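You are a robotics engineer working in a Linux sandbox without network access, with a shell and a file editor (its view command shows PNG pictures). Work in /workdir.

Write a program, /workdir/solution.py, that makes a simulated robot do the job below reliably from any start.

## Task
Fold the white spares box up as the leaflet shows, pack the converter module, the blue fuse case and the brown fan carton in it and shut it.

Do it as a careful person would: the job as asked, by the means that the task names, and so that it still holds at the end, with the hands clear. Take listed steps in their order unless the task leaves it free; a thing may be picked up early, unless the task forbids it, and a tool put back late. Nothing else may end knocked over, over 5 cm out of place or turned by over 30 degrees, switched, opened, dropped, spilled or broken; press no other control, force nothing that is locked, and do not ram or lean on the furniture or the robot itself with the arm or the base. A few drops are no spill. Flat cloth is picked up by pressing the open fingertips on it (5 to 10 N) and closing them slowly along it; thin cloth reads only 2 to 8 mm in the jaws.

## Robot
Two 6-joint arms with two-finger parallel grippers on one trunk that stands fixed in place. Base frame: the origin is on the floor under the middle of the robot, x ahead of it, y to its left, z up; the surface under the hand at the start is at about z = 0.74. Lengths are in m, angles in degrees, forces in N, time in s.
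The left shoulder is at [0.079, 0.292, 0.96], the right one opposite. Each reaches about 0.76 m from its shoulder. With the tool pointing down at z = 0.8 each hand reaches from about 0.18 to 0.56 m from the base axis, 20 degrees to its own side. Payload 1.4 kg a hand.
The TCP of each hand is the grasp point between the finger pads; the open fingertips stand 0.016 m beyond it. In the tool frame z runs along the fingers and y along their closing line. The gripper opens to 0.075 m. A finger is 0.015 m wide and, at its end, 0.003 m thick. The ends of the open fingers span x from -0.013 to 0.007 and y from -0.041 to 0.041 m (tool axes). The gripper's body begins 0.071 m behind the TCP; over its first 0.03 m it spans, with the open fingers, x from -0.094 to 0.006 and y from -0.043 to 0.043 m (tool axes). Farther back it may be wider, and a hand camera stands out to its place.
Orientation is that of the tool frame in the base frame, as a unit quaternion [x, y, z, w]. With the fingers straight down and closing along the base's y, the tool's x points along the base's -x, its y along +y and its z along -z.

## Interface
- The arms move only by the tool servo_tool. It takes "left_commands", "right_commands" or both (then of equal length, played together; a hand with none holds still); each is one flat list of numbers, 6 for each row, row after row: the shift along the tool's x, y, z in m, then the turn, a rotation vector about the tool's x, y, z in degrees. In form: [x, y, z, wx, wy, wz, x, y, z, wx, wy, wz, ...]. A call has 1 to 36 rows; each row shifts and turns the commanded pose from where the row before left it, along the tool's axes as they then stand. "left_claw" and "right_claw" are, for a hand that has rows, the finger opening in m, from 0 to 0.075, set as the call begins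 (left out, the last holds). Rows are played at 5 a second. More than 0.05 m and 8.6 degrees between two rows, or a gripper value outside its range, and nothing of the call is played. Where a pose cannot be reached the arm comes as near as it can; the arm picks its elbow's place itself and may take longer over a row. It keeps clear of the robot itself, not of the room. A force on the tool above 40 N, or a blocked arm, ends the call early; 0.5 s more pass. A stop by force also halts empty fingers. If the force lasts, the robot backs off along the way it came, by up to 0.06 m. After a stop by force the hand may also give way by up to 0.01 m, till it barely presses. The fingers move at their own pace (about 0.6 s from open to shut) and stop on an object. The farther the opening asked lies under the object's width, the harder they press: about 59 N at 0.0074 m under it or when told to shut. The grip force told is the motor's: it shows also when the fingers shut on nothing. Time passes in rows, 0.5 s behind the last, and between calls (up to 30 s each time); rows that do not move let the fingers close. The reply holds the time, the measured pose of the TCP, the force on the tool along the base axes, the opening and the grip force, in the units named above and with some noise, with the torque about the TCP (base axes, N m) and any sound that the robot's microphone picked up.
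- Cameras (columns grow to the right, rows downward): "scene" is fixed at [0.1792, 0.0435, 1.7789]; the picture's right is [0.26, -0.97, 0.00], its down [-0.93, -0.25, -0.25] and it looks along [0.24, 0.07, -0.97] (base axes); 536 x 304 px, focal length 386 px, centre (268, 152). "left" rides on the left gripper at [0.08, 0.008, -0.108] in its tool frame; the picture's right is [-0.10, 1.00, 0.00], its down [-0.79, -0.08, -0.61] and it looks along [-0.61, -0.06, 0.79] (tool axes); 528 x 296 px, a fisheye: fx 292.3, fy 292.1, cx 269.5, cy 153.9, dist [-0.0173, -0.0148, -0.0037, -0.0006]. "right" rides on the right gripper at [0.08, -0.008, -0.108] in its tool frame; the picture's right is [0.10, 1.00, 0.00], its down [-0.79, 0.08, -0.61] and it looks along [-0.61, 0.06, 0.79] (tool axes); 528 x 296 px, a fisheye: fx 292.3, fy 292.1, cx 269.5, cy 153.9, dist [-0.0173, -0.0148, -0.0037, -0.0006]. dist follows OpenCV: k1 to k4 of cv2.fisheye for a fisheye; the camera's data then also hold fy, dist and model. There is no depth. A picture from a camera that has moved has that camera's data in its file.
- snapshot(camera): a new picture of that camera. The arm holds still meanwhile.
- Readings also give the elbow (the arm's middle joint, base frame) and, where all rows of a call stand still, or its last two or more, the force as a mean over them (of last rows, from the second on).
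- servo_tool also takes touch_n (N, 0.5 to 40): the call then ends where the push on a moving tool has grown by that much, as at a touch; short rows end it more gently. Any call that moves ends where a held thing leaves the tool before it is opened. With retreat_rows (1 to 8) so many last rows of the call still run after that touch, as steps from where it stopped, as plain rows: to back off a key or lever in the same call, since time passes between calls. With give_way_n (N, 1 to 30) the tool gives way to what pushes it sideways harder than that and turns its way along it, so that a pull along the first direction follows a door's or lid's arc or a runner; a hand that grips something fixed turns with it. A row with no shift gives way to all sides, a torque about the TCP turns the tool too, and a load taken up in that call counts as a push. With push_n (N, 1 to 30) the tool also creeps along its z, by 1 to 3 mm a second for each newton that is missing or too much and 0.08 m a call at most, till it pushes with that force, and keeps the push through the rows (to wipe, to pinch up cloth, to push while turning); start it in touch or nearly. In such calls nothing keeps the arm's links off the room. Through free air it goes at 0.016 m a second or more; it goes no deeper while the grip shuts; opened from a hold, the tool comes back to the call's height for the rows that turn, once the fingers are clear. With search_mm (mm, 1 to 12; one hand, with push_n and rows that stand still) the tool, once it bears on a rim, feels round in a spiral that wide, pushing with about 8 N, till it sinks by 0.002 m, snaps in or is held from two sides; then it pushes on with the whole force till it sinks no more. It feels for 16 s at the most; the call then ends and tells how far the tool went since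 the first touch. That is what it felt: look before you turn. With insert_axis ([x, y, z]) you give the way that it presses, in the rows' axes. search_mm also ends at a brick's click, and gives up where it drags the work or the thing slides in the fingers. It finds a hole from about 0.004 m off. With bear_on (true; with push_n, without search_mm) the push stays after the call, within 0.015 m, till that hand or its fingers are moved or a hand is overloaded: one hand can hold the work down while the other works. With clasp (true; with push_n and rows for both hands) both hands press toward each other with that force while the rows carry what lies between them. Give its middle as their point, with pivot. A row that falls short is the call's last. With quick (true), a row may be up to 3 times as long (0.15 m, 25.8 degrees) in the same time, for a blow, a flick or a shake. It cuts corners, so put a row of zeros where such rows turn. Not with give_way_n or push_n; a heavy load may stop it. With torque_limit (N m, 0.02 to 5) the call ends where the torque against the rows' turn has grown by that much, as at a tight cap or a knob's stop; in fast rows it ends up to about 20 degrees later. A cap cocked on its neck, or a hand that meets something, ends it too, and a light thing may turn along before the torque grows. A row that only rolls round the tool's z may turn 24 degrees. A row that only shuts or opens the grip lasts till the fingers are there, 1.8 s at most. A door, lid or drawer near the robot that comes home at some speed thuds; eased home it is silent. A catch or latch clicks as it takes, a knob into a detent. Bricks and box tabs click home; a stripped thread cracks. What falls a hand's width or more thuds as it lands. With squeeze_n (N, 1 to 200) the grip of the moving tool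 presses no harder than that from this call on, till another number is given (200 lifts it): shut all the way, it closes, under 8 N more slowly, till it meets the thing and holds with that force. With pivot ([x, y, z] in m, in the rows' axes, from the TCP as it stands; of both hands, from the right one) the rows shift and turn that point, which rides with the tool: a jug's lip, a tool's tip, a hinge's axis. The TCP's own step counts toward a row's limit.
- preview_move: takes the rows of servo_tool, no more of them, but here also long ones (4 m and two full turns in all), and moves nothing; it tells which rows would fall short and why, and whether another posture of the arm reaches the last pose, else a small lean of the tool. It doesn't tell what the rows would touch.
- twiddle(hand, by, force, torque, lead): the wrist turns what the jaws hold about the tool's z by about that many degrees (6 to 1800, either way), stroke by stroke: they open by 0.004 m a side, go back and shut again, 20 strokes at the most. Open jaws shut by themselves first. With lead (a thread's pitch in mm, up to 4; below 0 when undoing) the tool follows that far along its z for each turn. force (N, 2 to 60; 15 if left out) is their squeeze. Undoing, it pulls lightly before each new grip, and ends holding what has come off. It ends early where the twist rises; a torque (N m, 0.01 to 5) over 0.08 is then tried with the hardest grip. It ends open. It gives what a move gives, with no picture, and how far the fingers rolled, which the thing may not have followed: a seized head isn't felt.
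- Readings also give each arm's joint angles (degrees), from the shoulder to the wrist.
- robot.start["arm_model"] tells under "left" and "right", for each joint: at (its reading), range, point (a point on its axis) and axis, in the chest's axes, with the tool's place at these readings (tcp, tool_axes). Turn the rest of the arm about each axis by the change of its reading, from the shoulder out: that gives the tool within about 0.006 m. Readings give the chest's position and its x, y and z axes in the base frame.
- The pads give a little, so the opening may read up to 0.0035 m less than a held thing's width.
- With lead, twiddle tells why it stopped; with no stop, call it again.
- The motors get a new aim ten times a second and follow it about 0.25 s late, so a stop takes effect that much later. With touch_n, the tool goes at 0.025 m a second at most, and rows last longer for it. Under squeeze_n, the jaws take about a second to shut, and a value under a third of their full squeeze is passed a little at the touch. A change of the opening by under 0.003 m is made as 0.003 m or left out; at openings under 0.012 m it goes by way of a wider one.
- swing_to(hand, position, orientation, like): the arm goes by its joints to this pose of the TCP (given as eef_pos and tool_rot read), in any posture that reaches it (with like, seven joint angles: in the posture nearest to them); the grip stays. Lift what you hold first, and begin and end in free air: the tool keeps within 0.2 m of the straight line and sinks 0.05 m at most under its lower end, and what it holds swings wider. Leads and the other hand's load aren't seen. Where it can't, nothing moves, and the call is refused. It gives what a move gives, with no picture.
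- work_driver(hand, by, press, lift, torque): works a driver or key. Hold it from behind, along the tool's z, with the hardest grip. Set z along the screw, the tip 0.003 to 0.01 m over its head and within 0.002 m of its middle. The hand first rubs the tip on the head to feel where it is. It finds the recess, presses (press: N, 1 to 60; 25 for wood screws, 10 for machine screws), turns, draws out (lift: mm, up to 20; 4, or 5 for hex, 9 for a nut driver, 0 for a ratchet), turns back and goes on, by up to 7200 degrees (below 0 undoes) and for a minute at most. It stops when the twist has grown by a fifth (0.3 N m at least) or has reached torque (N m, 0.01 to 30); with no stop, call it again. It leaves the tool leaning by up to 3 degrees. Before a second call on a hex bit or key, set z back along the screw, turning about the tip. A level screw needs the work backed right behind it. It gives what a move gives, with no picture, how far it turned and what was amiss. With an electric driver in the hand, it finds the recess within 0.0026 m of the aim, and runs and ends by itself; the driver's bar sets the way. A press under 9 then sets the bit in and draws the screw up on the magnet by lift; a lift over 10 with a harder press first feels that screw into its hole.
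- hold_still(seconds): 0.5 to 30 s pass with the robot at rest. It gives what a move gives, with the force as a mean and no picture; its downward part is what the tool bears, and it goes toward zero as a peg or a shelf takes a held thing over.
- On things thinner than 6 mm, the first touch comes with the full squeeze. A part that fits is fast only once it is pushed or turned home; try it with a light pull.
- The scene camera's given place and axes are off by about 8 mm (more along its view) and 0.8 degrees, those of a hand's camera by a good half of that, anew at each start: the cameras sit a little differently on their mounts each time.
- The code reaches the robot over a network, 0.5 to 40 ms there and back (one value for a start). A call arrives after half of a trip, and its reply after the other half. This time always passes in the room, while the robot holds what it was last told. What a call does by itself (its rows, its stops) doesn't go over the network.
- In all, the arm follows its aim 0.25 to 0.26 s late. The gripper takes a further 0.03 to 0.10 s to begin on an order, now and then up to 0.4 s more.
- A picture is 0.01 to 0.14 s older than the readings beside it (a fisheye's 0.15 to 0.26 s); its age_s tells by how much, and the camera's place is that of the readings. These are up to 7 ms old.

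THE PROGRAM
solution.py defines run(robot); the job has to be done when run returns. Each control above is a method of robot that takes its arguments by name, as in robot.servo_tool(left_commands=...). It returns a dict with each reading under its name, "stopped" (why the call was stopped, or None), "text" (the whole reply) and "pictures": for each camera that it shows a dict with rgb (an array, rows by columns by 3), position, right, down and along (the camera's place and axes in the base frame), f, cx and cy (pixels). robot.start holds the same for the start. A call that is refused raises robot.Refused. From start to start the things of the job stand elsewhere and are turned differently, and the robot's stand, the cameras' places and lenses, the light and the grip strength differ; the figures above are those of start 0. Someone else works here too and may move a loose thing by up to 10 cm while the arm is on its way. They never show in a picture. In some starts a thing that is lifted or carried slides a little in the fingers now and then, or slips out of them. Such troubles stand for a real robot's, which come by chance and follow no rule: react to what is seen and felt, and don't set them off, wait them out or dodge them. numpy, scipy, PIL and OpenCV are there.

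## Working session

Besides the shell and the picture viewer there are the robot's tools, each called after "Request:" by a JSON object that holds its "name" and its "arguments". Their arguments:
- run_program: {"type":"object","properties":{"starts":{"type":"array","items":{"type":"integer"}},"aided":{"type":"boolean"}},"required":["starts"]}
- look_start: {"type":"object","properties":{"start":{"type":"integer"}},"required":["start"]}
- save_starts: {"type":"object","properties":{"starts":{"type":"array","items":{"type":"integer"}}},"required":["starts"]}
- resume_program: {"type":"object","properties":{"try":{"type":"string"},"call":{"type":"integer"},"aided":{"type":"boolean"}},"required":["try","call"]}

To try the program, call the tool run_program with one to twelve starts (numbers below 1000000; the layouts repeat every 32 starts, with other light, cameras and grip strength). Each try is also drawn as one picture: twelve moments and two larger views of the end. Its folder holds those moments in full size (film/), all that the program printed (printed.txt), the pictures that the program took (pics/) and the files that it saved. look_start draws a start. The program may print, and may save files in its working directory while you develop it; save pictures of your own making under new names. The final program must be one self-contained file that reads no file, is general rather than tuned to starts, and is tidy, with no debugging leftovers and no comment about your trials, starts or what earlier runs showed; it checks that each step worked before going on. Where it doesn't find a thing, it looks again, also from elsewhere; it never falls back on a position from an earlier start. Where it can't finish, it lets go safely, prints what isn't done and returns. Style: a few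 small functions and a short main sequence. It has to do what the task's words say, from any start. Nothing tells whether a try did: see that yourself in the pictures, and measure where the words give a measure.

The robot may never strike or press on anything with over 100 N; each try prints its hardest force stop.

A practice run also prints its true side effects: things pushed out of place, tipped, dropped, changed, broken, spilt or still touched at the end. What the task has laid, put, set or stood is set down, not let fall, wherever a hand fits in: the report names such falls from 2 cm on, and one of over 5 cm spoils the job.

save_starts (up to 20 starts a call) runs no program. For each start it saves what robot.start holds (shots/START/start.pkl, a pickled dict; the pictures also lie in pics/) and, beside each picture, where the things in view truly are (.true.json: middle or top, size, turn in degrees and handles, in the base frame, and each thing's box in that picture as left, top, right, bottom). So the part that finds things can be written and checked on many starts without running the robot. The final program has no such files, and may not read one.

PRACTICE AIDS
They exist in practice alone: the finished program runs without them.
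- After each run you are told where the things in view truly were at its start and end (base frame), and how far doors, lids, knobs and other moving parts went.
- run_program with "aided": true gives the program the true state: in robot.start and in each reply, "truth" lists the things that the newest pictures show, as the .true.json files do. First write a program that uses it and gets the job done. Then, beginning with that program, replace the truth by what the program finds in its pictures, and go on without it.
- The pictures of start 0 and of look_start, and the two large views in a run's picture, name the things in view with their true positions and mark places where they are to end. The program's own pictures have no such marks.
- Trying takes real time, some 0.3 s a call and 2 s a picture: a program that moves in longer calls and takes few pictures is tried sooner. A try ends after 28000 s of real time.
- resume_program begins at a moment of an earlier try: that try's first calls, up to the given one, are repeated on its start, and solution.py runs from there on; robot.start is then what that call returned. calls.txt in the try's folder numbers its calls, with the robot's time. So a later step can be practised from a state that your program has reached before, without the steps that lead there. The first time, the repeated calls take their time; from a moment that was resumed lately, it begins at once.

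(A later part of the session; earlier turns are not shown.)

View /workdir/v/leaf.png

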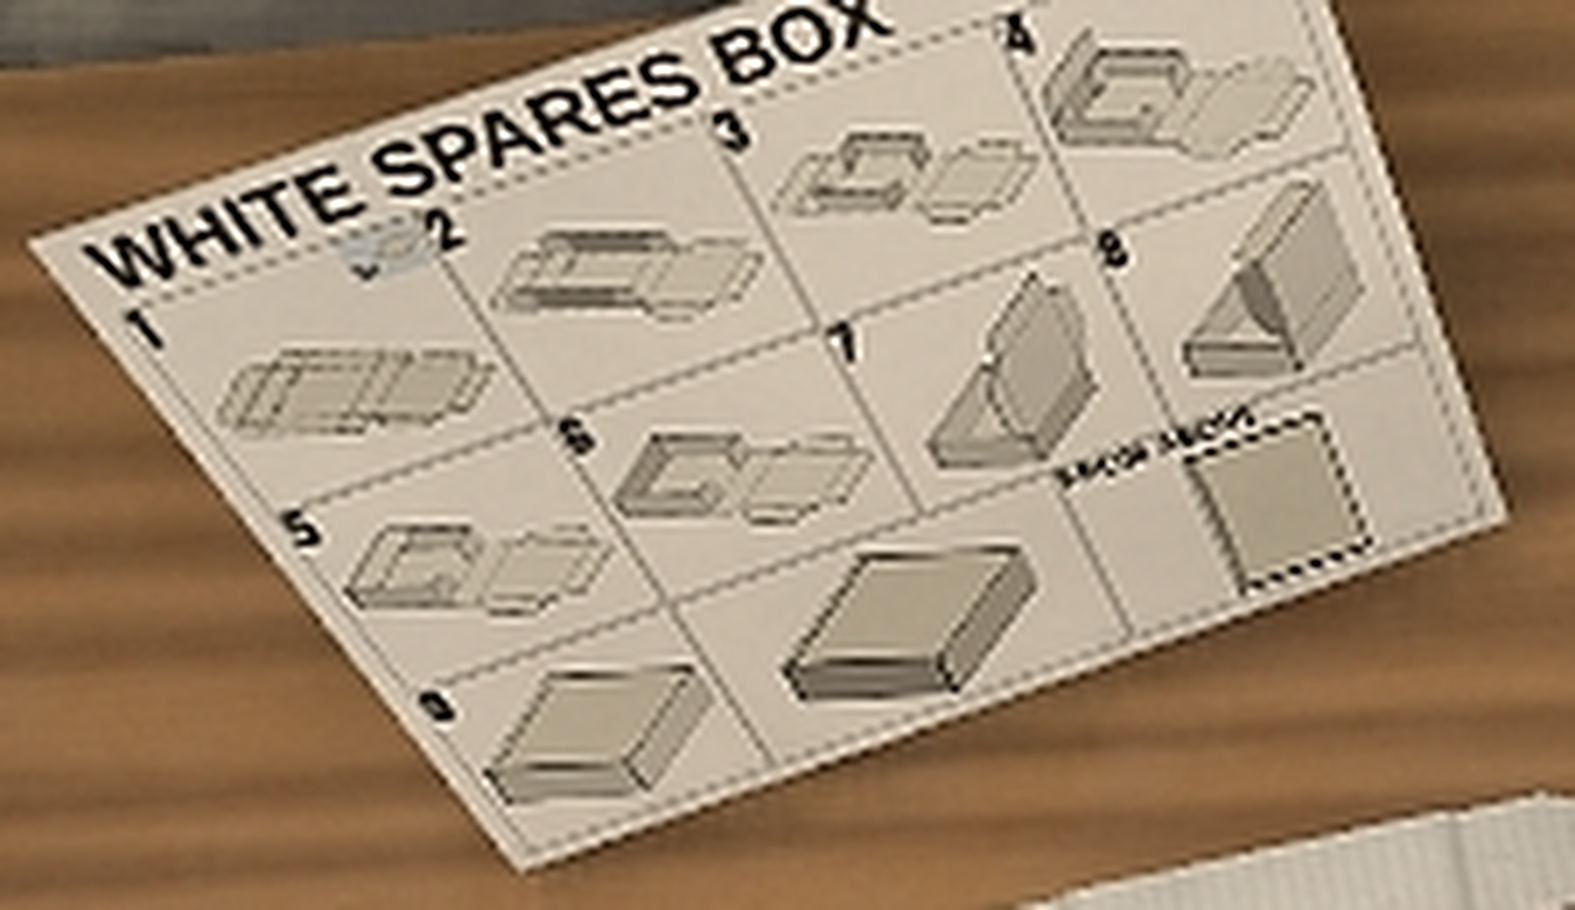

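```bash
cd /workdir; cat > geo.py <<'E'
import json,numpy as np
acc={}
for i in range(32):
    th={}
    for c in ['scene','left','right']:
        for t in json.load(open('shots/%d/pics/000_%s.true.json'%(i,c)))['things']: th[t['name']]=t
    b=th['white spares box']
    c=np.array(b['centre'])
    d=np.array(th['white spares box lid']['centre'] if 'white spares box lid' in th else th['white spares box back wall']['centre'])-np.array(th['white spares box front wall']['centre'])
    yaw=np.arctan2(d[1],d[0])-np.pi/2
    R=np.array([[np.cos(yaw),np.sin(yaw),0],[-np.sin(yaw),np.cos(yaw),0],[0,0,1]])
    print(i,b['centre'],round(np.degrees(yaw),1),b['size'],[th[k]['centre'][:2] for k in ['converter module','blue fuse case','brown fan carton']], th.get('leaflet'))
    for k,t in th.items():
        for f in ['centre','pivot','top']:
            if f in t and k.startswith('white'): acc.setdefault((k,f),[]).append(R@(np.array(t[f])-c))
        if 'handles' in t: acc.setdefault((k,'handle'),[]).append(R@(np.array(t['handles'][0])-c))
        if 'axis' in t: acc.setdefault((k,'axis'),[]).append(R@(np.array(t['axis']))/1000)
        if 'shut_open' in t: acc.setdefault((k,'so'),[]).append(np.array(t['shut_open']+[t['now']])/1000)
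for k,v in sorted(acc.items()):
    print(k,np.round(np.mean(v,0)*1000,1),np.round(np.std(v,0)*1000,1),len(v))
E
python3 geo.py
```

```text
0 [0.415, 0.133, 0.741] -4.8 [0.203, 0.163, 0.003] [[0.571, -0.081], [0.406, -0.308], [0.434, -0.145]] None
1 [0.376, 0.102, 0.741] -2.5 [0.203, 0.163, 0.003] [[0.631, -0.024], [0.373, -0.229], [0.34, -0.15]] None
2 [0.517, 0.124, 0.741] 21.8 [0.203, 0.163, 0.003] [[0.518, -0.207], [0.355, -0.137], [0.346, -0.303]] None
3 [0.389, 0.181, 0.741] -23.0 [0.203, 0.163, 0.003] [[0.558, -0.089], [0.377, -0.158], [0.456, -0.059]] None
4 [0.435, 0.233, 0.741] 2.7 [0.203, 0.163, 0.003] [[0.533, -0.067], [0.565, -0.201], [0.324, -0.141]] None
5 [0.439, 0.263, 0.741] -0.4 [0.203, 0.163, 0.003] [[0.616, -0.034], [0.356, -0.069], [0.473, -0.016]] None
6 [0.381, 0.34, 0.741] -28.7 [0.203, 0.163, 0.003] [[0.519, -0.032], [0.361, -0.171], [0.375, -0.019]] {'name': 'leaflet', 'centre': [0.684, 0.256, 0.873], 'size': [0.42, 0.193, 0.265], 'yaw': -101.0, 'tilt': 0, 'foot_top_z': [0.74, 1.005], 'box': [273, 194, 480, 380]}
7 [0.515, 0.206, 0.741] 30.7 [0.203, 0.163, 0.003] [[0.41, -0.032], [0.692, -0.027], [0.51, -0.074]] None
8 [0.437, 0.088, 0.741] 14.5 [0.203, 0.163, 0.003] [[0.521, -0.351], [0.661, -0.241], [0.525, -0.223]] None
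9 [0.366, 0.229, 0.741] 12.6 [0.203, 0.163, 0.003] [[0.618, -0.066], [0.422, -0.051], [0.454, -0.134]] None
10 [0.458, 0.269, 0.741] -3.2 [0.203, 0.163, 0.003] [[0.35, -0.024], [0.577, 0.02], [0.517, -0.099]] None
11 [0.426, 0.112, 0.741] 12.3 [0.203, 0.163, 0.003] [[0.384, -0.221], [0.565, -0.152], [0.543, -0.279]] None
12 [0.485, 0.075, 0.741] 33.6 [0.203, 0.163, 0.003] [[0.716, -0.178], [0.394, -0.167], [0.512, -0.214]] None
13 [0.468, 0.198, 0.741] 4.7 [0.203, 0.163, 0.003] [[0.3, -0.06], [0.307, -0.206], [0.577, -0.058]] None
14 [0.433, 0.116, 0.741] 7.5 [0.203, 0.163, 0.003] [[0.656, -0.142], [0.48, -0.245], [0.442, -0.141]] None
15 [0.519, 0.044, 0.741] 31.9 [0.203, 0.163, 0.003] [[0.417, -0.175], [0.531, -0.253], [0.624, -0.187]] None
16 [0.409, 0.278, 0.741] 29.6 [0.203, 0.163, 0.003] [[0.586, -0.069], [0.336, -0.019], [0.483, -0.085]] None
17 [0.431, 0.192, 0.741] -19.4 [0.203, 0.163, 0.003] [[0.503, -0.062], [0.36, -0.153], [0.514, -0.261]] None
18 [0.455, 0.14, 0.741] -30.0 [0.203, 0.163, 0.003] [[0.678, 0.03], [0.359, -0.141], [0.497, -0.165]] None
19 [0.456, 0.11, 0.741] 33.6 [0.203, 0.163, 0.003] [[0.592, -0.187], [0.407, -0.252], [0.402, -0.15]] None
20 [0.401, 0.126, 0.741] 11.0 [0.203, 0.163, 0.003] [[0.404, -0.147], [0.27, -0.117], [0.331, -0.285]] None
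21 [0.424, 0.104, 0.741] 4.8 [0.203, 0.163, 0.003] [[0.541, -0.26], [0.477, -0.165], [0.421, -0.256]] None
22 [0.504, 0.164, 0.741] -172.5 [0.203, 0.163, 0.003] [[0.584, -0.33], [0.383, -0.219], [0.595, -0.24]] None
23 [0.319, 0.136, 0.741] 11.4 [0.203, 0.163, 0.003] [[0.554, -0.202], [0.376, -0.251], [0.294, -0.191]] None
24 [0.503, 0.115, 0.741] -21.3 [0.203, 0.163, 0.003] [[0.59, -0.166], [0.405, -0.268], [0.494, -0.149]] None
25 [0.439, 0.118, 0.741] 19.5 [0.203, 0.163, 0.003] [[0.328, -0.174], [0.521, -0.123], [0.515, -0.277]] None
26 [0.504, 0.171, 0.741] 44.9 [0.203, 0.163, 0.003] [[0.642, -0.08], [0.471, -0.202], [0.428, -0.052]] None
27 [0.342, 0.069, 0.741] 1.4 [0.203, 0.163, 0.003] [[0.466, -0.216], [0.348, -0.25], [0.544, -0.142]] None
28 [0.388, 0.283, 0.741] -3.8 [0.203, 0.163, 0.003] [[0.345, -0.077], [0.237, -0.015], [0.449, -0.06]] None
29 [0.451, 0.137, 0.741] 8.8 [0.203, 0.163, 0.003] [[0.517, -0.164], [0.37, -0.132], [0.365, -0.274]] None
30 [0.404, 0.052, 0.741] 0.4 [0.203, 0.163, 0.003] [[0.248, -0.262], [0.411, -0.253], [0.503, -0.306]] None
31 [0.478, 0.194, 0.741] 29.6 [0.203, 0.163, 0.003] [[0.492, -0.246], [0.343, -0.145], [0.555, -0.076]] None
('white spares box', 'centre') [0. 0. 0.] [0. 0. 0.] 32
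('white spares box back wall', 'axis') [ 1. -0.  0.] [0. 0. 0.] 32
('white spares box back wall', 'centre') [1.000e-01 1.083e+02 0.000e+00] [0.4 0.4 0. ] 32
('white spares box back wall', 'pivot') [-0.1 81.7  0. ] [0.4 0.4 0. ] 32
('white spares box back wall', 'so') [90.  0.  0.] [0. 0. 0.] 32
('white spares box front wall', 'axis') [-1.  0.  0.] [0. 0. 0.] 32
('white spares box front wall', 'centre') [   0.  -108.2    0. ] [0.4 0.4 0.2] 32
('white spares box front wall', 'pivot') [  0.  -81.5   0. ] [0.4 0.4 0. ] 32
('white spares box front wall', 'so') [90.  0.  0.] [0. 0. 0.] 32
('white spares box inner wall', 'axis') [-1.  0.  0.] [0. 0. 0.] 28
('white spares box inner wall', 'centre') [  -0.  -167.4    0. ] [0.5 0.5 0.2] 28
('white spares box inner wall', 'handle') [   0.  -185.6    0. ] [0.4 0.4 0.2] 28
('white spares box inner wall', 'pivot') [ 1.000e-01 -1.413e+02  0.000e+00] [0.4 0.3 0.2] 28
('white spares box inner wall', 'so') [90.  0.  0.] [0. 0. 0.] 28
('white spares box inside', 'top') [0.  1.8 2. ] [0.3 0.4 0. ] 32
('white spares box left back ear', 'axis') [ 1. -0.  0.] [0. 0. 0.] 32
('white spares box left back ear', 'centre') [-128.   107.6    0. ] [0.4 0.4 0.2] 32
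('white spares box left back ear', 'handle') [-117.6  130.3    0. ] [0.5 0.4 0.2] 32
('white spares box left back ear', 'pivot') [-128.7   78.3    0. ] [0.5 0.4 0. ] 32
('white spares box left back ear', 'so') [90.  0.  0.] [0. 0. 0.] 32
('white spares box left front ear', 'axis') [-1.  0.  0.] [0. 0. 0.] 31
('white spares box left front ear', 'centre') [-128.  -107.3    0. ] [0.4 0.3 0. ] 31
('white spares box left front ear', 'handle') [-117.5 -130.1    0. ] [0.5 0.5 0. ] 31
('white spares box left front ear', 'pivot') [-128.7  -78.     0. ] [0.4 0.4 0. ] 31
('white spares box left front ear', 'so') [90.  0.  0.] [0. 0. 0.] 31
('white spares box left lid wing', 'axis') [0. 1. 0.] [0. 0. 0.] 27
('white spares box left lid wing', 'centre') [-117.5  214.8    0. ] [0.5 0.4 0. ] 27
('white spares box left lid wing', 'handle') [-134.1  227.2    0. ] [0.4 0.4 0. ] 27
('white spares box left lid wing', 'pivot') [-97.  211.5   0. ] [0.4 0.4 0. ] 27
('white spares box left lid wing', 'so') [90.  0.  0.] [0. 0. 0.] 27
('white spares box left side', 'axis') [0. 1. 0.] [0. 0. 0.] 31
('white spares box left side', 'centre') [-1.283e+02  1.000e-01  0.000e+00] [0.3 0.3 0. ] 31
('white spares box left side', 'pivot') [-1.016e+02  1.000e-01  0.000e+00] [0.5 0.4 0. ] 31
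('white spares box left side', 'so') [90.  0.  0.] [0. 0. 0.] 31
('white spares box lid', 'axis') [ 1. -0.  0.] [0. 0. 0.] 29
('white spares box lid', 'centre') [ -0.  211.4   0. ] [0.4 0.4 0. ] 29
('white spares box lid', 'pivot') [ -0.  134.7   0. ] [0.5 0.4 0. ] 29
('white spares box lid', 'so') [90.  0.  0.] [0. 0. 0.] 29
('white spares box lid flap', 'axis') [ 1. -0.  0.] [0. 0. 0.] 7
('white spares box lid flap', 'centre') [2.000e-01 3.097e+02 0.000e+00] [0.6 0.3 0. ] 7
('white spares box lid flap', 'handle') [1.00e-01 3.25e+02 0.00e+00] [0.6 0.3 0. ] 7
('white spares box lid flap', 'pivot') [2.000e-01 2.875e+02 0.000e+00] [0.4 0.3 0. ] 7
('white spares box lid flap', 'so') [90.  0.  0.] [0. 0. 0.] 7
('white spares box right back ear', 'axis') [ 1. -0.  0.] [0. 0. 0.] 22
('white spares box right back ear', 'centre') [128.1 107.7   0. ] [0.4 0.5 0.2] 22
('white spares box right back ear', 'handle') [123.7 130.4   0. ] [0.4 0.5 0. ] 22
('white spares box right back ear', 'pivot') [128.8  78.3   0. ] [0.4 0.4 0.2] 22
('white spares box right back ear', 'so') [90.  0.  0.] [0. 0. 0.] 22
('white spares box right front ear', 'axis') [-1. -0.  0.] [0. 0. 0.] 17
('white spares box right front ear', 'centre') [ 1.279e+02 -1.074e+02  1.000e-01] [0.4 0.5 0.2] 17
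('white spares box right front ear', 'handle') [ 1.239e+02 -1.302e+02  1.000e-01] [0.4 0.4 0.2] 17
('white spares box right front ear', 'pivot') [ 1.288e+02 -7.810e+01  1.000e-01] [0.3 0.4 0.2] 17
('white spares box right front ear', 'so') [90.  0.  0.] [0. 0. 0.] 17
('white spares box right lid wing', 'axis') [-0. -1.  0.] [0. 0. 0.] 5
('white spares box right lid wing', 'centre') [117.6 214.5   0. ] [0.5 0.4 0. ] 5
('white spares box right lid wing', 'handle') [134.1 226.8   0. ] [0.6 0.5 0. ] 5
('white spares box right lid wing', 'pivot') [ 97.  211.2   0. ] [0.5 0.4 0. ] 5
('white spares box right lid wing', 'so') [90.  0.  0.] [0. 0. 0.] 5
('white spares box right side', 'axis') [ 0. -1.  0.] [0. 0. 0.] 27
('white spares box right side', 'centre') [128.3   0.2   0. ] [0.3 0.4 0.2] 27
('white spares box right side', 'pivot') [1.015e+02 1.000e-01 0.000e+00] [0.4 0.4 0. ] 27
('white spares box right side', 'so') [90.  0.  0.] [0. 0. 0.] 27
('white spares box wall top', 'axis') [-1.  0.  0.] [0. 0. 0.] 31
('white spares box wall top', 'centre') [   0. -138.    0.] [0.5 0.3 0.2] 31
('white spares box wall top', 'pivot') [-1.000e-01 -1.345e+02  0.000e+00] [0.4 0.4 0.2] 31
('white spares box wall top', 'so') [90.  0.  0.] [0. 0. 0.] 31
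```

Request:
{"name": "look_start", "arguments": {"start": 10}}

```text
clock: 0.0
left_eef_pos: [0.3314, 0.215, 0.9512]
left_tool_rot: [0.0, 1.0, -0.004, 0.004]
left_force: [-1.0, 0.5, -1.1]
left_ft_torque: [-0.02, -0.03, -0.01]
left_finger_gap: 0.075
left_grasp_force: 0.1
left_joint angles: [14.9, 11.8, 0.0, 98.1, 69.7, 89.6, 14.9]
left_elbow: [0.1311, 0.2811, 1.218]
right_eef_pos: [0.2712, -0.0369, 0.9839]
right_tool_rot: [-0.002, 1.0, 0.001, 0.003]
right_force: [0.0, 0.1, 0.2]
right_ft_torque: [-0.01, 0.02, -0.03]
right_finger_gap: 0.075
right_grasp_force: 0.1
right_joint angles: [45.9, 20.8, 0.0, 78.9, 79.9, 90.2, 45.8]
right_elbow: [0.1391, -0.218, 1.207]
chest position: [0.0001, -0.0, 0.9601]
chest axes: [[1.0, 0.0004, 0.0], [-0.0004, 1.0, 0.0], [0.0, 0.0, 1.0]]
pictures: runs/003_start10/pics/000_scene.png, runs/003_start10/pics/000_right.png, runs/003_start10/pics/000_left.png
```

```bash
cd /workdir; python3 -c "
import pickle,cv2,numpy as np,json
ims=[]
for i in range(20,32):
    s=pickle.load(open('shots/%d/start.pkl'%i,'rb'))
    im=s['pictures']['scene']['rgb'][:,:,::-1].copy()
    cv2.putText(im,str(i),(5,20),0,0.7,(0,0,255),2)
    ims.append(cv2.resize(im,(536,304)))
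cv2.imwrite('v/all_c.png',np.vstack([np.hstack(ims[r*3:r*3+3]) for r in range(4)]))
"

```

```text
(no output)
```

View /workdir/v/all_c.png

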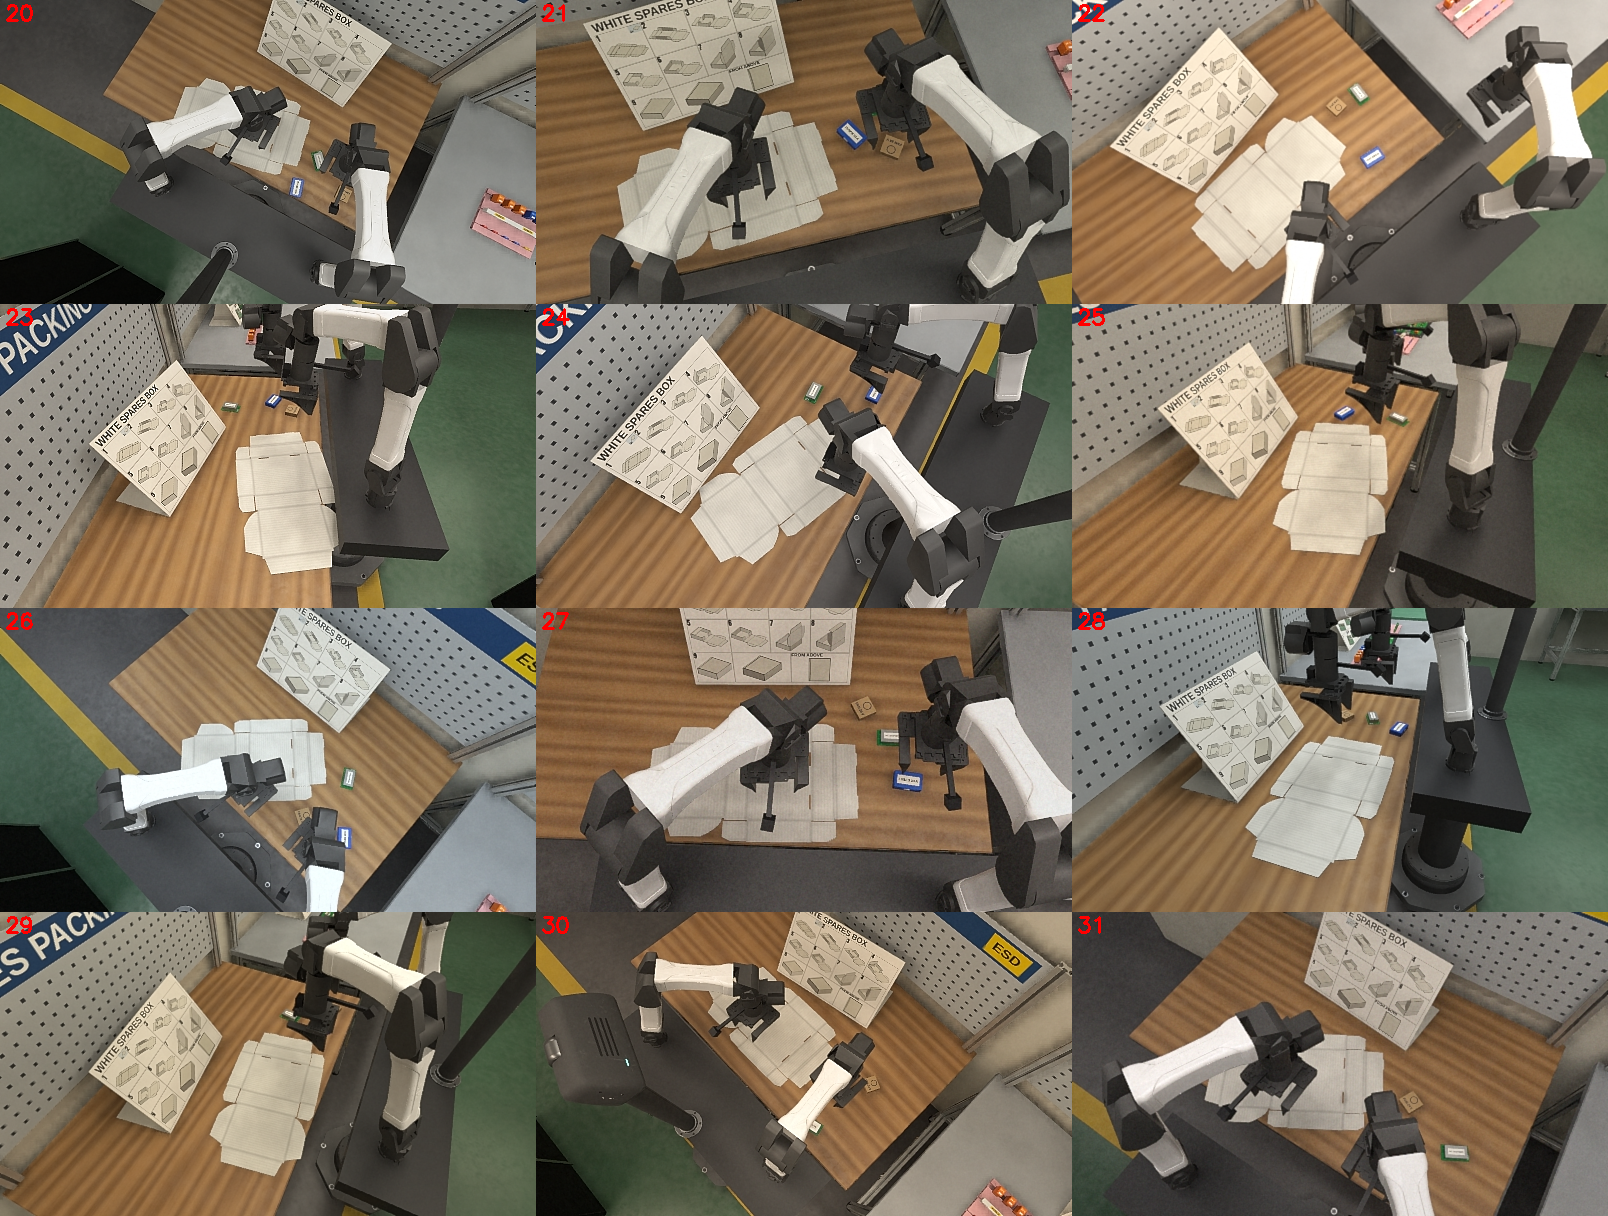

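```bash
mkdir -p /workdir/dev; cd /workdir; cat > dev/base.py <<'E'
import time, pickle
import numpy as np, cv2
from scipy.spatial.transform import Rotation as Rot
np.set_printoptions(precision=4, suppress=True, linewidth=170)

def unit(v):
    v = np.asarray(v, float); return v / np.linalg.norm(v)
def rot(axis, deg):
    return Rot.from_rotvec(unit(axis) * np.radians(deg)).as_matrix()
def pose(p, R):
    T = np.eye(4); T[:3, :3] = R; T[:3, 3] = p; return T
def inv(T):
    return pose(-T[:3, :3].T @ T[:3, 3], T[:3, :3].T)
def frame(z, x):
    z = unit(z); x = np.asarray(x, float); x = unit(x - z * (x @ z))
    return np.column_stack([x, np.cross(z, x), z])
def angle(Ra, Rb):
    return np.degrees(np.linalg.norm(Rot.from_matrix(Ra.T @ Rb).as_rotvec()))
DOWN = np.diag([-1., 1, -1])

class Arm:
    def __init__(s, m, chest):
        k = [0, 1, 3, 4, 5, 6]
        s.at = np.array(m['at'])[k]; s.rng = np.array(m['range'])[k]
        s.pt = np.array(m['point'])[k] + chest; s.ax = np.array([unit(np.array(m['axis'])[i]) for i in k])
        s.T0 = pose(np.array(m['tcp']) + chest, Rot.from_matrix(np.array(m['tool_axes']).T).as_matrix())
    def chain(s, q):
        T = np.eye(4); pts = []; axs = []
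        Rs = Rot.from_rotvec(s.ax * np.radians(np.asarray(q) - s.at)[:, None]).as_matrix()
        for R, p, a in zip(Rs, s.pt, s.ax):
            pts.append(T[:3, :3] @ p + T[:3, 3]); axs.append(T[:3, :3] @ a)
            T = T @ pose(p - R @ p, R)
        return T @ s.T0, np.array(pts), np.array(axs)
    def fk(s, q): return s.chain(q)[0]
    def jac(s, q):
        T, pts, axs = s.chain(q)
        return T, np.vstack([np.cross(axs, T[:3, 3] - pts).T, axs.T])
    def ik(s, T, q=None, n=40):
        q = np.array(s.at if q is None else q, float); W = np.array([1, 1, 1, .2, .2, .2])
        for _ in range(n):
            F, J = s.jac(q)
            e = np.r_[T[:3, 3] - F[:3, 3], Rot.from_matrix(T[:3, :3] @ F[:3, :3].T).as_rotvec()] * W
            if np.linalg.norm(e) < 1e-4: break
            J = J * W[:, None]
            d = np.degrees(np.linalg.solve(J.T @ J + 1e-4 * np.eye(6), J.T @ e))
            q = np.clip(q + d * min(1, 25 / np.abs(d).max()), s.rng[:, 0], s.rng[:, 1])
        return q, np.linalg.norm(e)
E
cat > solution.py <<'E'
import os, sys, time
def run(robot):
    print(os.getcwd(), os.listdir('.'), os.path.exists('/workdir/dev/base.py'))
    print([a for a in dir(robot) if not a.startswith('_')])
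    for rows in ([0]*6, [0]*6, [0,0,-0.02,0,0,0]*2, [0]*6, [0,0,0.02,0,0,0]*2, [0]*12):
        t=time.time()
        r=robot.servo_tool(left_commands=rows)
        print(time.time()-t, r['clock'], r['left_eef_pos'], r['left_tool_rot'], r['left_force'], list(r['pictures']), list(r))
    print(r['text'])
    t=time.time()
    r=robot.snapshot(camera='scene')
    print(time.time()-t, r['text'], list(r), list(r['pictures']))
    print(r.get('truth'))
    r=robot.preview_move(left_commands=[-0.4,0,0,0,0,0])
    print(r)
    r=robot.hold_still(seconds=0.5)
    print(r)
E
```

```text
(no output)
```

Request:
{"name": "run_program", "arguments": {"starts": [0], "aided": true}}

```text
start 0: the program ran to its end; ended at 6 s after 9 calls; force stops 0; side effects: none; picture: runs/004_start0/film.png
truly, at the start (base frame, m): white spares box middle [0.415, 0.133, 0.741], turned -5.0 degrees; converter module middle [0.571, -0.081, 0.749], turned -130.0 degrees; white spares box inside top [0.415, 0.135, 0.743], turned -5.0 degrees; blue fuse case middle [0.406, -0.308, 0.749], turned -120.0 degrees; brown fan carton middle [0.434, -0.145, 0.749], turned 18.0 degrees; white spares box left side middle [0.287, 0.144, 0.741], turned to 0.0 degrees (shut 90.0, open 0.0); white spares box back wall middle [0.424, 0.241, 0.741], turned to -0.0 degrees (shut 90.0, open 0.0); white spares box left back ear middle [0.297, 0.251, 0.741], turned to 0.0 degrees (shut 90.0, open 0.0); white spares box front wall middle [0.406, 0.025, 0.741], turned to -0.0 degrees (shut 90.0, open 0.0); white spares box left front ear middle [0.278, 0.037, 0.741], turned to -0.0 degrees (shut 90.0, open 0.0); white spares box wall top middle [0.403, -0.005, 0.741], turned to -0.0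 degrees (shut 90.0, open 0.0); white spares box right side middle [0.543, 0.122, 0.741], turned to 0.0 degrees (shut 90.0, open 0.0); white spares box lid middle [0.433, 0.344, 0.741], turned to 0.0 degrees (shut 90.0, open 0.0); white spares box left lid wing middle [0.317, 0.357, 0.741], turned to 0.0 degrees (shut 90.0, open 0.0); white spares box right back ear middle [0.552, 0.229, 0.741], turned to 0.0 degrees (shut 90.0, open 0.0); white spares box inner wall middle [0.4, -0.034, 0.741], turned to -0.0 degrees (shut 90.0, open 0.0)
truly, at the end (base frame, m): white spares box middle [0.415, 0.133, 0.741], turned -5.0 degrees; converter module middle [0.571, -0.081, 0.749], turned -130.0 degrees; white spares box inside top [0.415, 0.135, 0.743], turned -5.0 degrees; blue fuse case middle [0.406, -0.308, 0.749], turned -120.0 degrees; brown fan carton middle [0.434, -0.145, 0.749], turned 18.0 degrees; white spares box left side middle [0.287, 0.144, 0.741], turned to 0.0 degrees (shut 90.0, open 0.0); white spares box back wall middle [0.424, 0.241, 0.741], turned to -0.0 degrees (shut 90.0, open 0.0); white spares box left back ear middle [0.297, 0.251, 0.741], turned to 0.0 degrees (shut 90.0, open 0.0); white spares box front wall middle [0.406, 0.025, 0.741], turned to -0.0 degrees (shut 90.0, open 0.0); white spares box left front ear middle [0.278, 0.037, 0.741], turned to -0.0 degrees (shut 90.0, open 0.0); white spares box wall top middle [0.403, -0.005, 0.741], turned to -0.0 degrees (shut 90.0, open 0.0); white spares box right side middle [0.543, 0.122, 0.741], turned to 0.0 degrees (shut 90.0, open 0.0); white spares box lid middle [0.433, 0.344, 0.741], turned to 0.0 degrees (shut 90.0, open 0.0); white spares box left lid wing middle [0.317,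 0.357, 0.741], turned to 0.0 degrees (shut 90.0, open 0.0); white spares box right back ear middle [0.552, 0.229, 0.741], turned to 0.0 degrees (shut 90.0, open 0.0); white spares box inner wall middle [0.4, -0.034, 0.741], turned to -0.0 degrees (shut 90.0, open 0.0)
truly, parts that move: white spares box left side turns from 90 (shut) to 0 (open) degrees: 0 at the start, 0 to 0 on the way, 0 at the end; white spares box back wall turns from 90 (shut) to 0 (open) degrees: -0 at the start, -0 to -0 on the way, -0 at the end; white spares box left back ear turns from 90 (shut) to 0 (open) degrees: 0 at the start, 0 to 0 on the way, 0 at the end; white spares box front wall turns from 90 (shut) to 0 (open) degrees: -0 at the start, -0 to -0 on the way, -0 at the end; white spares box left front ear turns from 90 (shut) to 0 (open) degrees: -0 at the start, -0 to -0 on the way, -0 at the end; white spares box wall top turns from 90 (shut) to 0 (open) degrees: -0 at the start, -0 to -0 on the way, -0 at the end; white spares box right side turns from 90 (shut) to 0 (open) degrees: 0 at the start, 0 to 0 on the way, 0 at the end; white spares box lid turns from 90 (shut) to 0 (open) degrees: 0 at the start, 0 to 0 on the way, 0 at the end
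, 0.045, 0.019], 'yaw': -120.0, 'tilt': 0, 'foot_top_z': [0.74, 0.759]}, {'name': 'brown fan carton', 'centre': [0.434, -0.145, 0.749], 'size': [0.05, 0.05, 0.018], 'yaw': 18.0, 'tilt': 0, 'foot_top_z': [0.74, 0.758]}, {'name': 'white spares box left side', 'centre': [0.287, 0.144, 0.741], 'moves': 'turns', 'axis': [0.09, 1.0, 0.0], 'pivot': [0.314, 0.142, 0.741], 'now': 0.0, 'shut_open': [90.0, 0.0]}, {'name': 'white spares box back wall', 'centre': [0.424, 0.241, 0.741], 'moves': 'turns', 'axis': [1.0, -0.09, 0.0], 'pivot': [0.422, 0.214, 0.741], 'now': -0.0, 'shut_open': [90.0, 0.0]}, {'name': 'white spares box left back ear', 'centre': [0.297, 0.251, 0.741], 'handles': [[0.309, 0.273, 0.741]], 'moves': 'turns', 'axis': [1.0, -0.09, 0.0], 'pivot': [0.293, 0.222, 0.741], 'now': 0.0, 'shut_open': [90.0, 0.0]}, {'name': 'white spares box front wall', 'centre': [0.406, 0.025, 0.741], 'moves': 'turns', 'axis': [-1.0, 0.09, 0.0], 'pivot': [0.408, 0.052, 0.741], 'now': -0.0, 'shut_open': [90.0, 0.0]}, {'name': 'white spares box left front ear', 'centre': [0.278, 0.037, 0.741], 'handles': [[0.287, 0.014, 0.741]], 'moves': 'turns', 'axis': [-1.0, 0.09, 0.0], 'pivot': [0.28, 0.066, 0.741], 'now': -0.0, 'shut_open': [90.0, 0.0]}, {'name': 'white spares box wall top', 'centre': [0.403, -0.005, 0.741], 'moves': 'turns', 'axis': [-1.0, 0.09, 0.0], 'pivot': [0.403, -0.001, 0.741], 'now': -0.0, 'shut_open': [90.0, 0.0]}, {'name': 'white spares box right side', 'centre': [0.543, 0.122, 0.741], 'moves': 'turns', 'axis': [-0.09, -1.0, 0.0], 'pivot': [0.516, 0.124, 0.741], 'now': 0.0, 'shut_open': [90.0, 0.0]}, {'name': 'white spares box lid', 'centre': [0.433, 0.344, 0.741], 'moves': 'turns', 'axis': [1.0, -0.09, 0.0], 'pivot': [0.427, 0.267, 0.741], 'now': 0.0, 'shut_open': [90.0, 0.0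]}, {'name': 'white spares box left lid wing', 'centre': [0.317, 0.357, 0.741], 'handles': [[0.301, 0.371, 0.741]], 'moves': 'turns', 'axis': [0.09, 1.0, 0.0], 'pivot': [0.337, 0.352, 0.741], 'now': 0.0, 'shut_open': [90.0, 0.0]}, {'name': 'white spares box right back ear', 'centre': [0.552, 0.229, 0.741], 'handles': [[0.55, 0.252, 0.741]], 'moves': 'turns', 'axis': [1.0, -0.09, 0.0], 'pivot': [0.55, 0.2, 0.741], 'now': 0.0, 'shut_open': [90.0, 0.0]}, {'name': 'white spares box inner wall', 'centre': [0.4, -0.034, 0.741], 'handles': [[0.399, -0.052, 0.741]], 'moves': 'turns', 'axis': [-1.0, 0.09, 0.0], 'pivot': [0.403, -0.008, 0.741], 'now': -0.0, 'shut_open': [90.0, 0.0]}], 'pictures': {}}
```

```bash
cd /workdir; ls -R runs/004_start0 | head -40; cut -c1-600 runs/004_start0/printed.txt | head -60; cat runs/004_start0/calls.txt
```

```text
runs/004_start0:
calls.txt
film
film.png
pics
printed.txt
solution.py

runs/004_start0/film:
00_0s.png
01_0s.png
02_0s.png
03_5s.png
04_5s.png
05_5s.png
06_5s.png
07_5s.png
08_5s.png
09_6s.png
10_6s.png
11_6s.png

runs/004_start0/pics:
000_left.json
000_left.png
000_right.json
000_right.png
000_scene.json
000_scene.png
007_scene.json
007_scene.png
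/workdir/runs/004_start0 ['.link', 'solution.py', 'printed.txt', 'pics'] True
['Refused', 'start']
0.4748809337615967 0.7 [0.3614, 0.1604, 0.9526] [0.001, 1.0, 0.0, 0.003] [-0.1, -0.5, -0.1] [] ['stopped', 'text', 'clock', 'left_eef_pos', 'left_tool_rot', 'left_force', 'left_mean force', 'left_ft_torque', 'left_finger_gap', 'left_grasp_force', 'left_joint angles', 'left_elbow', 'right_eef_pos', 'right_tool_rot', 'right_force', 'right_mean force', 'right_ft_torque', 'right_finger_gap', 'right_grasp_force', 'right_joint angles', 'right_elbow', "left joints allow a turn about the tool's z of", 'chest position', 'chest axes', 'truth', 'pictures']
0.3041348457336426 1.5 [0.3614, 0.1604, 0.9526] [0.001, 1.0, 0.0, 0.003] [-0.1, -0.2, 0.3] [] ['stopped', 'text', 'clock', 'left_eef_pos', 'left_tool_rot', 'left_force', 'left_mean force', 'left_ft_torque', 'left_finger_gap', 'left_grasp_force', 'left_joint angles', 'left_elbow', 'right_eef_pos', 'right_tool_rot', 'right_force', 'right_mean force', 'right_ft_torque', 'right_finger_gap', 'right_grasp_force', 'right_joint angles', 'right_elbow', "left joints allow a turn about the tool's z of", 'chest position', 'chest axes', 'truth', 'pictures']
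0.5321152210235596 2.4 [0.36, 0.1609, 0.9916] [0.001, 1.0, 0.001, 0.003] [-3.1, 0.5, -1.6] [] ['stopped', 'text', 'clock', 'left_eef_pos', 'left_tool_rot', 'left_force', 'left_ft_torque', 'left_finger_gap', 'left_grasp_force', 'left_joint angles', 'left_elbow', 'right_eef_pos', 'right_tool_rot', 'right_force', 'right_ft_torque', 'right_finger_gap', 'right_grasp_force', 'right_joint angles', 'right_elbow', "left joints allow a turn about the tool's z of", 'chest position', 'chest axes', 'truth', 'pictures']
0.33406662940979004 3.1 [0.3603, 0.1607, 0.9921] [0.001, 1.0, 0.0, 0.003] [-0.9, 0.8, 0.1] [] ['stopped', 'text', 'clock', 'left_eef_pos', 'left_tool_rot', 'left_force', 'left_mean force', 'left_ft_torque', 'left_finger_gap', 'left_grasp_force', 'left_joint angles', 'left_elbow', 'right_eef_pos', 'right_tool_rot', 'right_force', 'right_mean force', 'right_ft_torque', 'right_finger_gap', 'right_grasp_force', 'right_joint angles', 'right_elbow', "left joints allow a turn about the tool's z of", 'chest position', 'chest axes', 'truth', 'pictures']
0.4381260871887207 4.0 [0.3611, 0.1602, 0.9533] [0.001, 1.0, 0.0, 0.003] [3.5, -1.7, 2.0] [] ['stopped', 'text', 'clock', 'left_eef_pos', 'left_tool_rot', 'left_force', 'left_ft_torque', 'left_finger_gap', 'left_grasp_force', 'left_joint angles', 'left_elbow', 'right_eef_pos', 'right_tool_rot', 'right_force', 'right_ft_torque', 'right_finger_gap', 'right_grasp_force', 'right_joint angles', 'right_elbow', "left joints allow a turn about the tool's z of", 'chest position', 'chest axes', 'truth', 'pictures']
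0.4877297878265381 5.0 [0.3607, 0.1602, 0.9529] [0.001, 1.0, 0.001, 0.002] [0.9, 0.5, 0.2] [] ['stopped', 'text', 'clock', 'left_eef_pos', 'left_tool_rot', 'left_force', 'left_mean force', 'left_ft_torque', 'left_finger_gap', 'left_grasp_force', 'left_joint angles', 'left_elbow', 'right_eef_pos', 'right_tool_rot', 'right_force', 'right_mean force', 'right_ft_torque', 'right_finger_gap', 'right_grasp_force', 'right_joint angles', 'right_elbow', "left joints allow a turn about the tool's z of", 'chest position', 'chest axes', 'truth', 'pictures']
clock: 5.0
left_eef_pos: [0.3607, 0.1602, 0.9529]
left_tool_rot: [0.001, 1.0, 0.001, 0.002]
left_force: [0.9, 0.5, 0.2]
left_mean force: [1.27, -0.51, 0.63]
left_ft_torque: [-0.02, 0.03, 0.01]
left_finger_gap: 0.0749
left_grasp_force: 0.0
left_joint angles: [22.1, 22.1, 0.0, 84.1, 73.5, 90.1, 22.0]
left_elbow: [0.171, 0.2549, 1.205]
right_eef_pos: [0.3017, -0.1436, 1.0119]
right_tool_rot: [-0.002, 1.0, 0.005, 0.004]
right_force: [-0.9, -0.1, 0.0]
right_mean force: [-0.32, 0.07, 0.15]
right_ft_torque: [-0.02, 0.01, -0.01]
right_finger_gap: 0.0749
right_grasp_force: 0.0
right_joint angles: [28.6, 11.6, 0.0, 84.5, 83.3, 89.7, 28.4]
right_elbow: [0.124, -0.2651, 1.219]
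left joints allow a turn about the tool's z of: [150.0, -100.0]
chest position: [0.0, -0.0001, 0.96]
chest axes: [[1.0, 0.0, 0.0], [0.0, 1.0, 0.0], [0.0, 0.0, 1.0]]
0.45087218284606934 taken ['stopped', 'text', 'taken', 'truth', 'pictures'] ['scene']
[{'name': 'white spares box', 'centre': [0.415, 0.133, 0.741], 'size': [0.203, 0.163, 0.003], 'yaw': -5.0, 'tilt': 0, 'foot_top_z': [0.74, 0.743]}, {'name': 'converter module', 'centre': [0.571, -0.081, 0.749], 'size': [0.076, 0.044, 0.018], 'yaw': -130.0, 'tilt': 0, 'foot_top_z': [0.74, 0.758]}, {'name': 'white spares box inside', 'top': [0.415, 0.135, 0.743], 'size': [0.176, 0.126], 'yaw': -5.0}, {'name': 'blue fuse case', 'centre': [0.406, -0.308, 0.749], 'size': [0.07, 0.045, 0.019], 'yaw': -120.0, 'tilt': 0, 'foot_top_z': [0.74, 0.759]}, {'name': 'brown fan carton', 'centre': [0.434, -0.1
{'stopped': None, 'text': 'left hand would fall short: row 1 (row 1: joint 4 at its end (1 is at the shoulder); short by 0.307 m and 0.0 degrees; no clear posture reaches the last pose from here)', 'left hand would fall short': 'row 1 (row 1: joint 4 at its end (1 is at the shoulder); short by 0.307 m and 0.0 degrees; no clear posture reaches the last pose from here)', 'truth': [{'name': 'white spares box', 'centre': [0.415, 0.133, 0.741], 'size': [0.203, 0.163, 0.003], 'yaw': -5.0, 'tilt': 0, 'foot_top_z': [0.74, 0.743]}, {'name': 'converter module', 'centre': [0.571, -0.081, 0.749], 'size': 
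{'stopped': None, 'text': 'clock: 6.0\nleft_eef_pos: [0.3607, 0.1602, 0.9529]\nleft_tool_rot: [0.001, 1.0, 0.001, 0.002]\nleft_force: [1.2, -1.1, -0.1]\nleft_mean force: [0.77, -0.18, 0.46]\nleft_ft_torque: [-0.02, 0.0, -0.01]\nleft_finger_gap: 0.0749\nleft_grasp_force: 0.1\nleft_joint angles: [22.1, 22.1, 0.0, 84.2, 73.5, 90.1, 22.0]\nleft_elbow: [0.171, 0.2549, 1.205]\nright_eef_pos: [0.3017, -0.1436, 1.0119]\nright_tool_rot: [-0.002, 1.0, 0.005, 0.004]\nright_force: [-0.9, -0.9, -0.3]\nright_mean force: [-0.17, -0.04, -0.15]\nright_ft_torque: [-0.06, 0.0, -0.04]\nright_finger_gap: 0.0749\nr
1 0.7 s servo_tool
2 1.5 s servo_tool
3 2.4 s servo_tool
4 3.1 s servo_tool
5 4.0 s servo_tool
6 5.0 s servo_tool
7 5.0 s snapshot
8 5.0 s preview_move
9 6.0 s hold_still
```

```bash
cd /workdir; cat > dev/rig.py <<'E'
from base import *
SHORT={'white spares box left side':'sL','white spares box right side':'sR','white spares box left front ear':'efL','white spares box right front ear':'efR',
'white spares box left back ear':'ebL','white spares box right back ear':'ebR','white spares box front wall':'fw','white spares box wall top':'wt','white spares box inner wall':'iw',
'white spares box back wall':'bw','white spares box lid':'lid','white spares box left lid wing':'wL','white spares box right lid wing':'wR','white spares box lid flap':'fl'}
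H=('left','right')
def rays(pic, uv):
    uv=np.atleast_2d(np.asarray(uv,float))
    x=(uv[:,0]-pic['cx'])/pic['f']; y=(uv[:,1]-pic['cy'])/pic.get('fy',pic['f'])
    if pic.get('model')=='fisheye':
        k=pic['dist']; rd=np.hypot(x,y)+1e-12; t=rd.copy()
        for _ in range(8): t=rd/(1+k[0]*t**2+k[1]*t**4+k[2]*t**6+k[3]*t**8)
        return np.c_[x/rd*np.sin(t),y/rd*np.sin(t),np.cos(t)]
    d=np.c_[x,y,np.ones_like(x)]; return d/np.linalg.norm(d,axis=1,keepdims=True)
def campose(pic):
    return pose(pic['position'],Rot.from_matrix(np.column_stack([pic['right'],pic['down'],pic['along']])).as_matrix())
def project(pic, C, P):
    X=(np.atleast_2d(P)-C[:3,3])@C[:3,:3]
    if pic.get('model')=='fisheye':
        k=pic['dist']; r=np.hypot(X[:,0],X[:,1])+1e-12; t=np.minimum(np.arctan2(r,X[:,2]),1.45)
        s=t*(1+k[0]*t**2+k[1]*t**4+k[2]*t**6+k[3]*t**8)/r
    else: s=1/np.maximum(X[:,2],1e-3)
    return np.c_[X[:,0]*s*pic['f']+pic['cx'],X[:,1]*s*pic.get('fy',pic['f'])+pic['cy']]
def onplane(pic,C,uv,z):
    d=rays(pic,uv)@C[:3,:3].T
    return C[:3,3]+d*((z-C[2,3])/d[:,2])[:,None]

class Rig:
    def __init__(s, robot, state=None):
        s.robot=robot; s.r=robot.start; s.n=0; s.log=[]; s.pics=[]; s.truth={}
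        if state:
            s.__dict__.update(pickle.load(open(state,'rb'))); s.r=robot.start
        else:
            s.arm={h:Arm(robot.start['arm_model'][h],np.array(robot.start['chest position'])) for h in H}
            s.cmd={h:s.T(h) for h in H}
        s.take(s.r)
    def save(s,tag=''):
        pickle.dump({k:v for k,v in s.__dict__.items() if k not in('robot','r','pics','log')},open('state_%d.pkl'%s.n,'wb'))
        print('#### state',s.n,tag)
    def dump(s):
        pickle.dump(dict(log=s.log,pics=s.pics),open('log.pkl','wb'))
    def take(s,r):
        if 'clock' in r: s.r=r
        for t in r.get('truth') or []: s.truth[SHORT.get(t['name'],t['name'])]=t
        s.log.append((s.n,{k:v for k,v in r.items() if k not in('pictures','text')},{h:s.cmd[h].copy() for h in H}))
    def call(s,name,**kw):
        r=getattr(s.robot,name)(**kw); s.n+=1; s.take(r); return r
    def T(s,h): return pose(s.r[h+'_eef_pos'],Rot.from_quat(s.r[h+'_tool_rot']).as_matrix())
    def q(s,h): return np.array(s.r[h+'_joint angles'])[[0,1,3,4,5,6]]
    def F(s,h): return np.array(s.r.get(h+'_mean force',s.r[h+'_force']))
    def snap(s,c,tag=''):
        r=s.call('snapshot',camera=c); p=dict(r['pictures'][c]); p.update(cam=c,n=s.n,tag=tag,truth=dict(s.truth))
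        if c in H: p.update(T=s.T(c),q=s.q(c))
        p['Ts']={h:s.T(h) for h in H}; p['qs']={h:s.q(h) for h in H}
        s.pics.append(p); return p
    def angles(s):
        now={t['name'] for t in s.log[-1][1].get('truth') or []}
        return ' '.join('%s=%.0f'%(k,t['now']) for k,t in s.truth.items() if 'now' in t and abs(t['now'])>0.4 and t['name'] in now)
    def go(s,left=None,right=None,step=0.03,turn=7,still=0,**kw):
        ways={h:([w] if isinstance(w,np.ndarray) else list(w)) for h,w in zip(H,(left,right)) if w is not None}
        L=max(len(w) for w in ways.values())
        rows={h:[] for h in ways}; cur={h:s.cmd[h] for h in ways}; ps={h:[] for h in ways}
        for i in range(L):
            tg={h:w[min(i,len(w)-1)] for h,w in ways.items()}
            n=max(1,max(int(np.ceil(max(np.linalg.norm(tg[h][:3,3]-cur[h][:3,3])/step,angle(tg[h][:3,:3],cur[h][:3,:3])/turn)-1e-6)) for h in ways))
            for h in ways:
                A=cur[h]; v=Rot.from_matrix(A[:3,:3].T@tg[h][:3,:3]).as_rotvec()
                for k in range(1,n+1):
                    B=pose(A[:3,3]+(tg[h][:3,3]-A[:3,3])*k/n,A[:3,:3]@Rot.from_rotvec(v*k/n).as_matrix())
                    D=inv(cur[h])@B; rows[h].append(np.r_[D[:3,3],np.degrees(Rot.from_matrix(D[:3,:3]).as_rotvec())]); cur[h]=B; ps[h].append(B)
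        for h in ways: rows[h]+=[np.zeros(6)]*still; ps[h]+=[ps[h][-1]]*still
        N=len(next(iter(rows.values())))
        for a in range(0,N,36):
            for h in ways: s.cmd[h]=ps[h][min(a+36,N)-1]
            r=s.call('servo_tool',**{h+'_commands':[float(x) for x in np.ravel(rows[h][a:a+36])] for h in ways},**kw)
            if r['stopped']:
                print('STOP',r['stopped'])
                for h in ways: s.cmd[h]=s.T(h)
                break
        return r
    def say(s,tag,hs=H):
        o='[%d] %s '%(s.n,tag)
        for h in hs:
            T=s.T(h); o+='| %s p%s e%s a%.1f F%s g%.1f '%(h[0],np.round(T[:3,3]*1000,1),np.round((T[:3,3]-s.cmd[h][:3,3])*1000,1),angle(T[:3,:3],s.cmd[h][:3,:3]),np.round(s.F(h),1),s.r[h+'_finger_gap']*1000)
        print(o,'|',s.angles())
E
cat > solution.py <<'E'
import sys; sys.path.insert(0,'/workdir/dev')
from rig import *
def run(robot):
    g=Rig(robot)
    try: main(g)
    finally: g.dump()
def main(g):
    P=pose
    g.go(left=P([0.25,0.5,1.0],rot([0,0,1],45)@DOWN),right=P([0.25,-0.5,1.0],rot([0,0,1],-45)@DOWN),still=1); g.say('away'); g.snap('scene','clear')
    for p,R in [([0.30,0.2,1.0],DOWN),([0.34,0.3,0.92],DOWN),([0.36,0.05,0.9],DOWN),([0.45,0.13,0.86],DOWN),([0.45,0.15,0.88],rot([0,0,1],60)@DOWN),([0.45,0.15,0.88],rot([0,0,1],-60)@DOWN),
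        ([0.45,0.15,0.88],rot([1,0,0],-30)@DOWN),([0.45,0.15,0.88],rot([1,0,0],30)@DOWN),([0.42,0.15,0.85],rot([0,1,0],-25)@DOWN)]:
        g.go(left=P(p,R),still=1); g.say('l',['left']); g.snap('left','cal')
    for p,R in [([0.55,0.25,0.98],rot([0,1,0],-40)@DOWN),([0.57,0.08,0.98],rot([0,1,0],-40)@DOWN)]:
        g.go(left=P(p,R),still=1); g.say('l',['left']); g.snap('left','leaf')
    g.go(left=P([0.25,0.5,1.0],rot([0,0,1],45)@DOWN))
    for p,R in [([0.30,-0.1,1.0],DOWN),([0.30,0.05,0.95],DOWN),([0.36,0.0,0.9],DOWN),([0.36,0.0,0.88],rot([0,0,1],60)@DOWN),([0.36,0.0,0.88],rot([0,0,1],90)@DOWN),
        ([0.42,0.12,0.85],rot([0,0,1],50)@rot([0,1,0],-25)@DOWN),([0.42,0.12,0.88],rot([1,0,0],30)@DOWN)]:
        g.go(right=P(p,R),still=1); g.say('r',['right']); g.snap('right','cal')
    g.go(right=P([0.3,-0.2,0.95],rot([0,0,1],45)@DOWN))
    g.go(left=P([0.36,0.08,0.80],DOWN),right=P([0.36,-0.03,0.90],rot([0,0,1],90)@rot([0,1,0],-20)@DOWN),still=1); g.say('both'); g.snap('right','grip')
    g.go(left=P([0.36,0.10,0.80],rot([0,0,1],45)@DOWN),still=1); g.say('both'); g.snap('right','grip')
    g.go(left=P([0.36,0.10,0.80],rot([0,0,1],90)@DOWN),right=P([0.45,-0.10,0.90],rot([0,0,1],100)@rot([0,1,0],-20)@DOWN),still=1); g.say('both'); g.snap('right','grip')
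    g.go(left=P([0.4,0.13,0.80],DOWN),right=P([0.3,-0.2,0.95],DOWN),still=3,left_claw=0); g.snap('left','shut')
    for z in [0.775,0.77,0.765,0.76,0.755,0.75,0.745,0.74]:
        g.go(left=P([0.4,0.13,z],DOWN),still=2); g.say('down',['left'])
    g.go(left=g.cmd['left'],still=2); g.say('stay',['left']);  g.snap('left','touch')
    g.go(left=P([0.4,0.13,0.8],DOWN),still=2); g.say('up',['left'])
    r=g.go(left=P([0.4,0.13,0.73],DOWN),touch_n=4); g.say('touch',['left']); print(r['text'][:300])
    g.go(left=g.cmd['left'],still=2); g.say('stay',['left'])
    g.go(left=P([0.4,0.13,0.8],DOWN),still=2); g.say('up',['left'])
E
```

```text
(no output)
```

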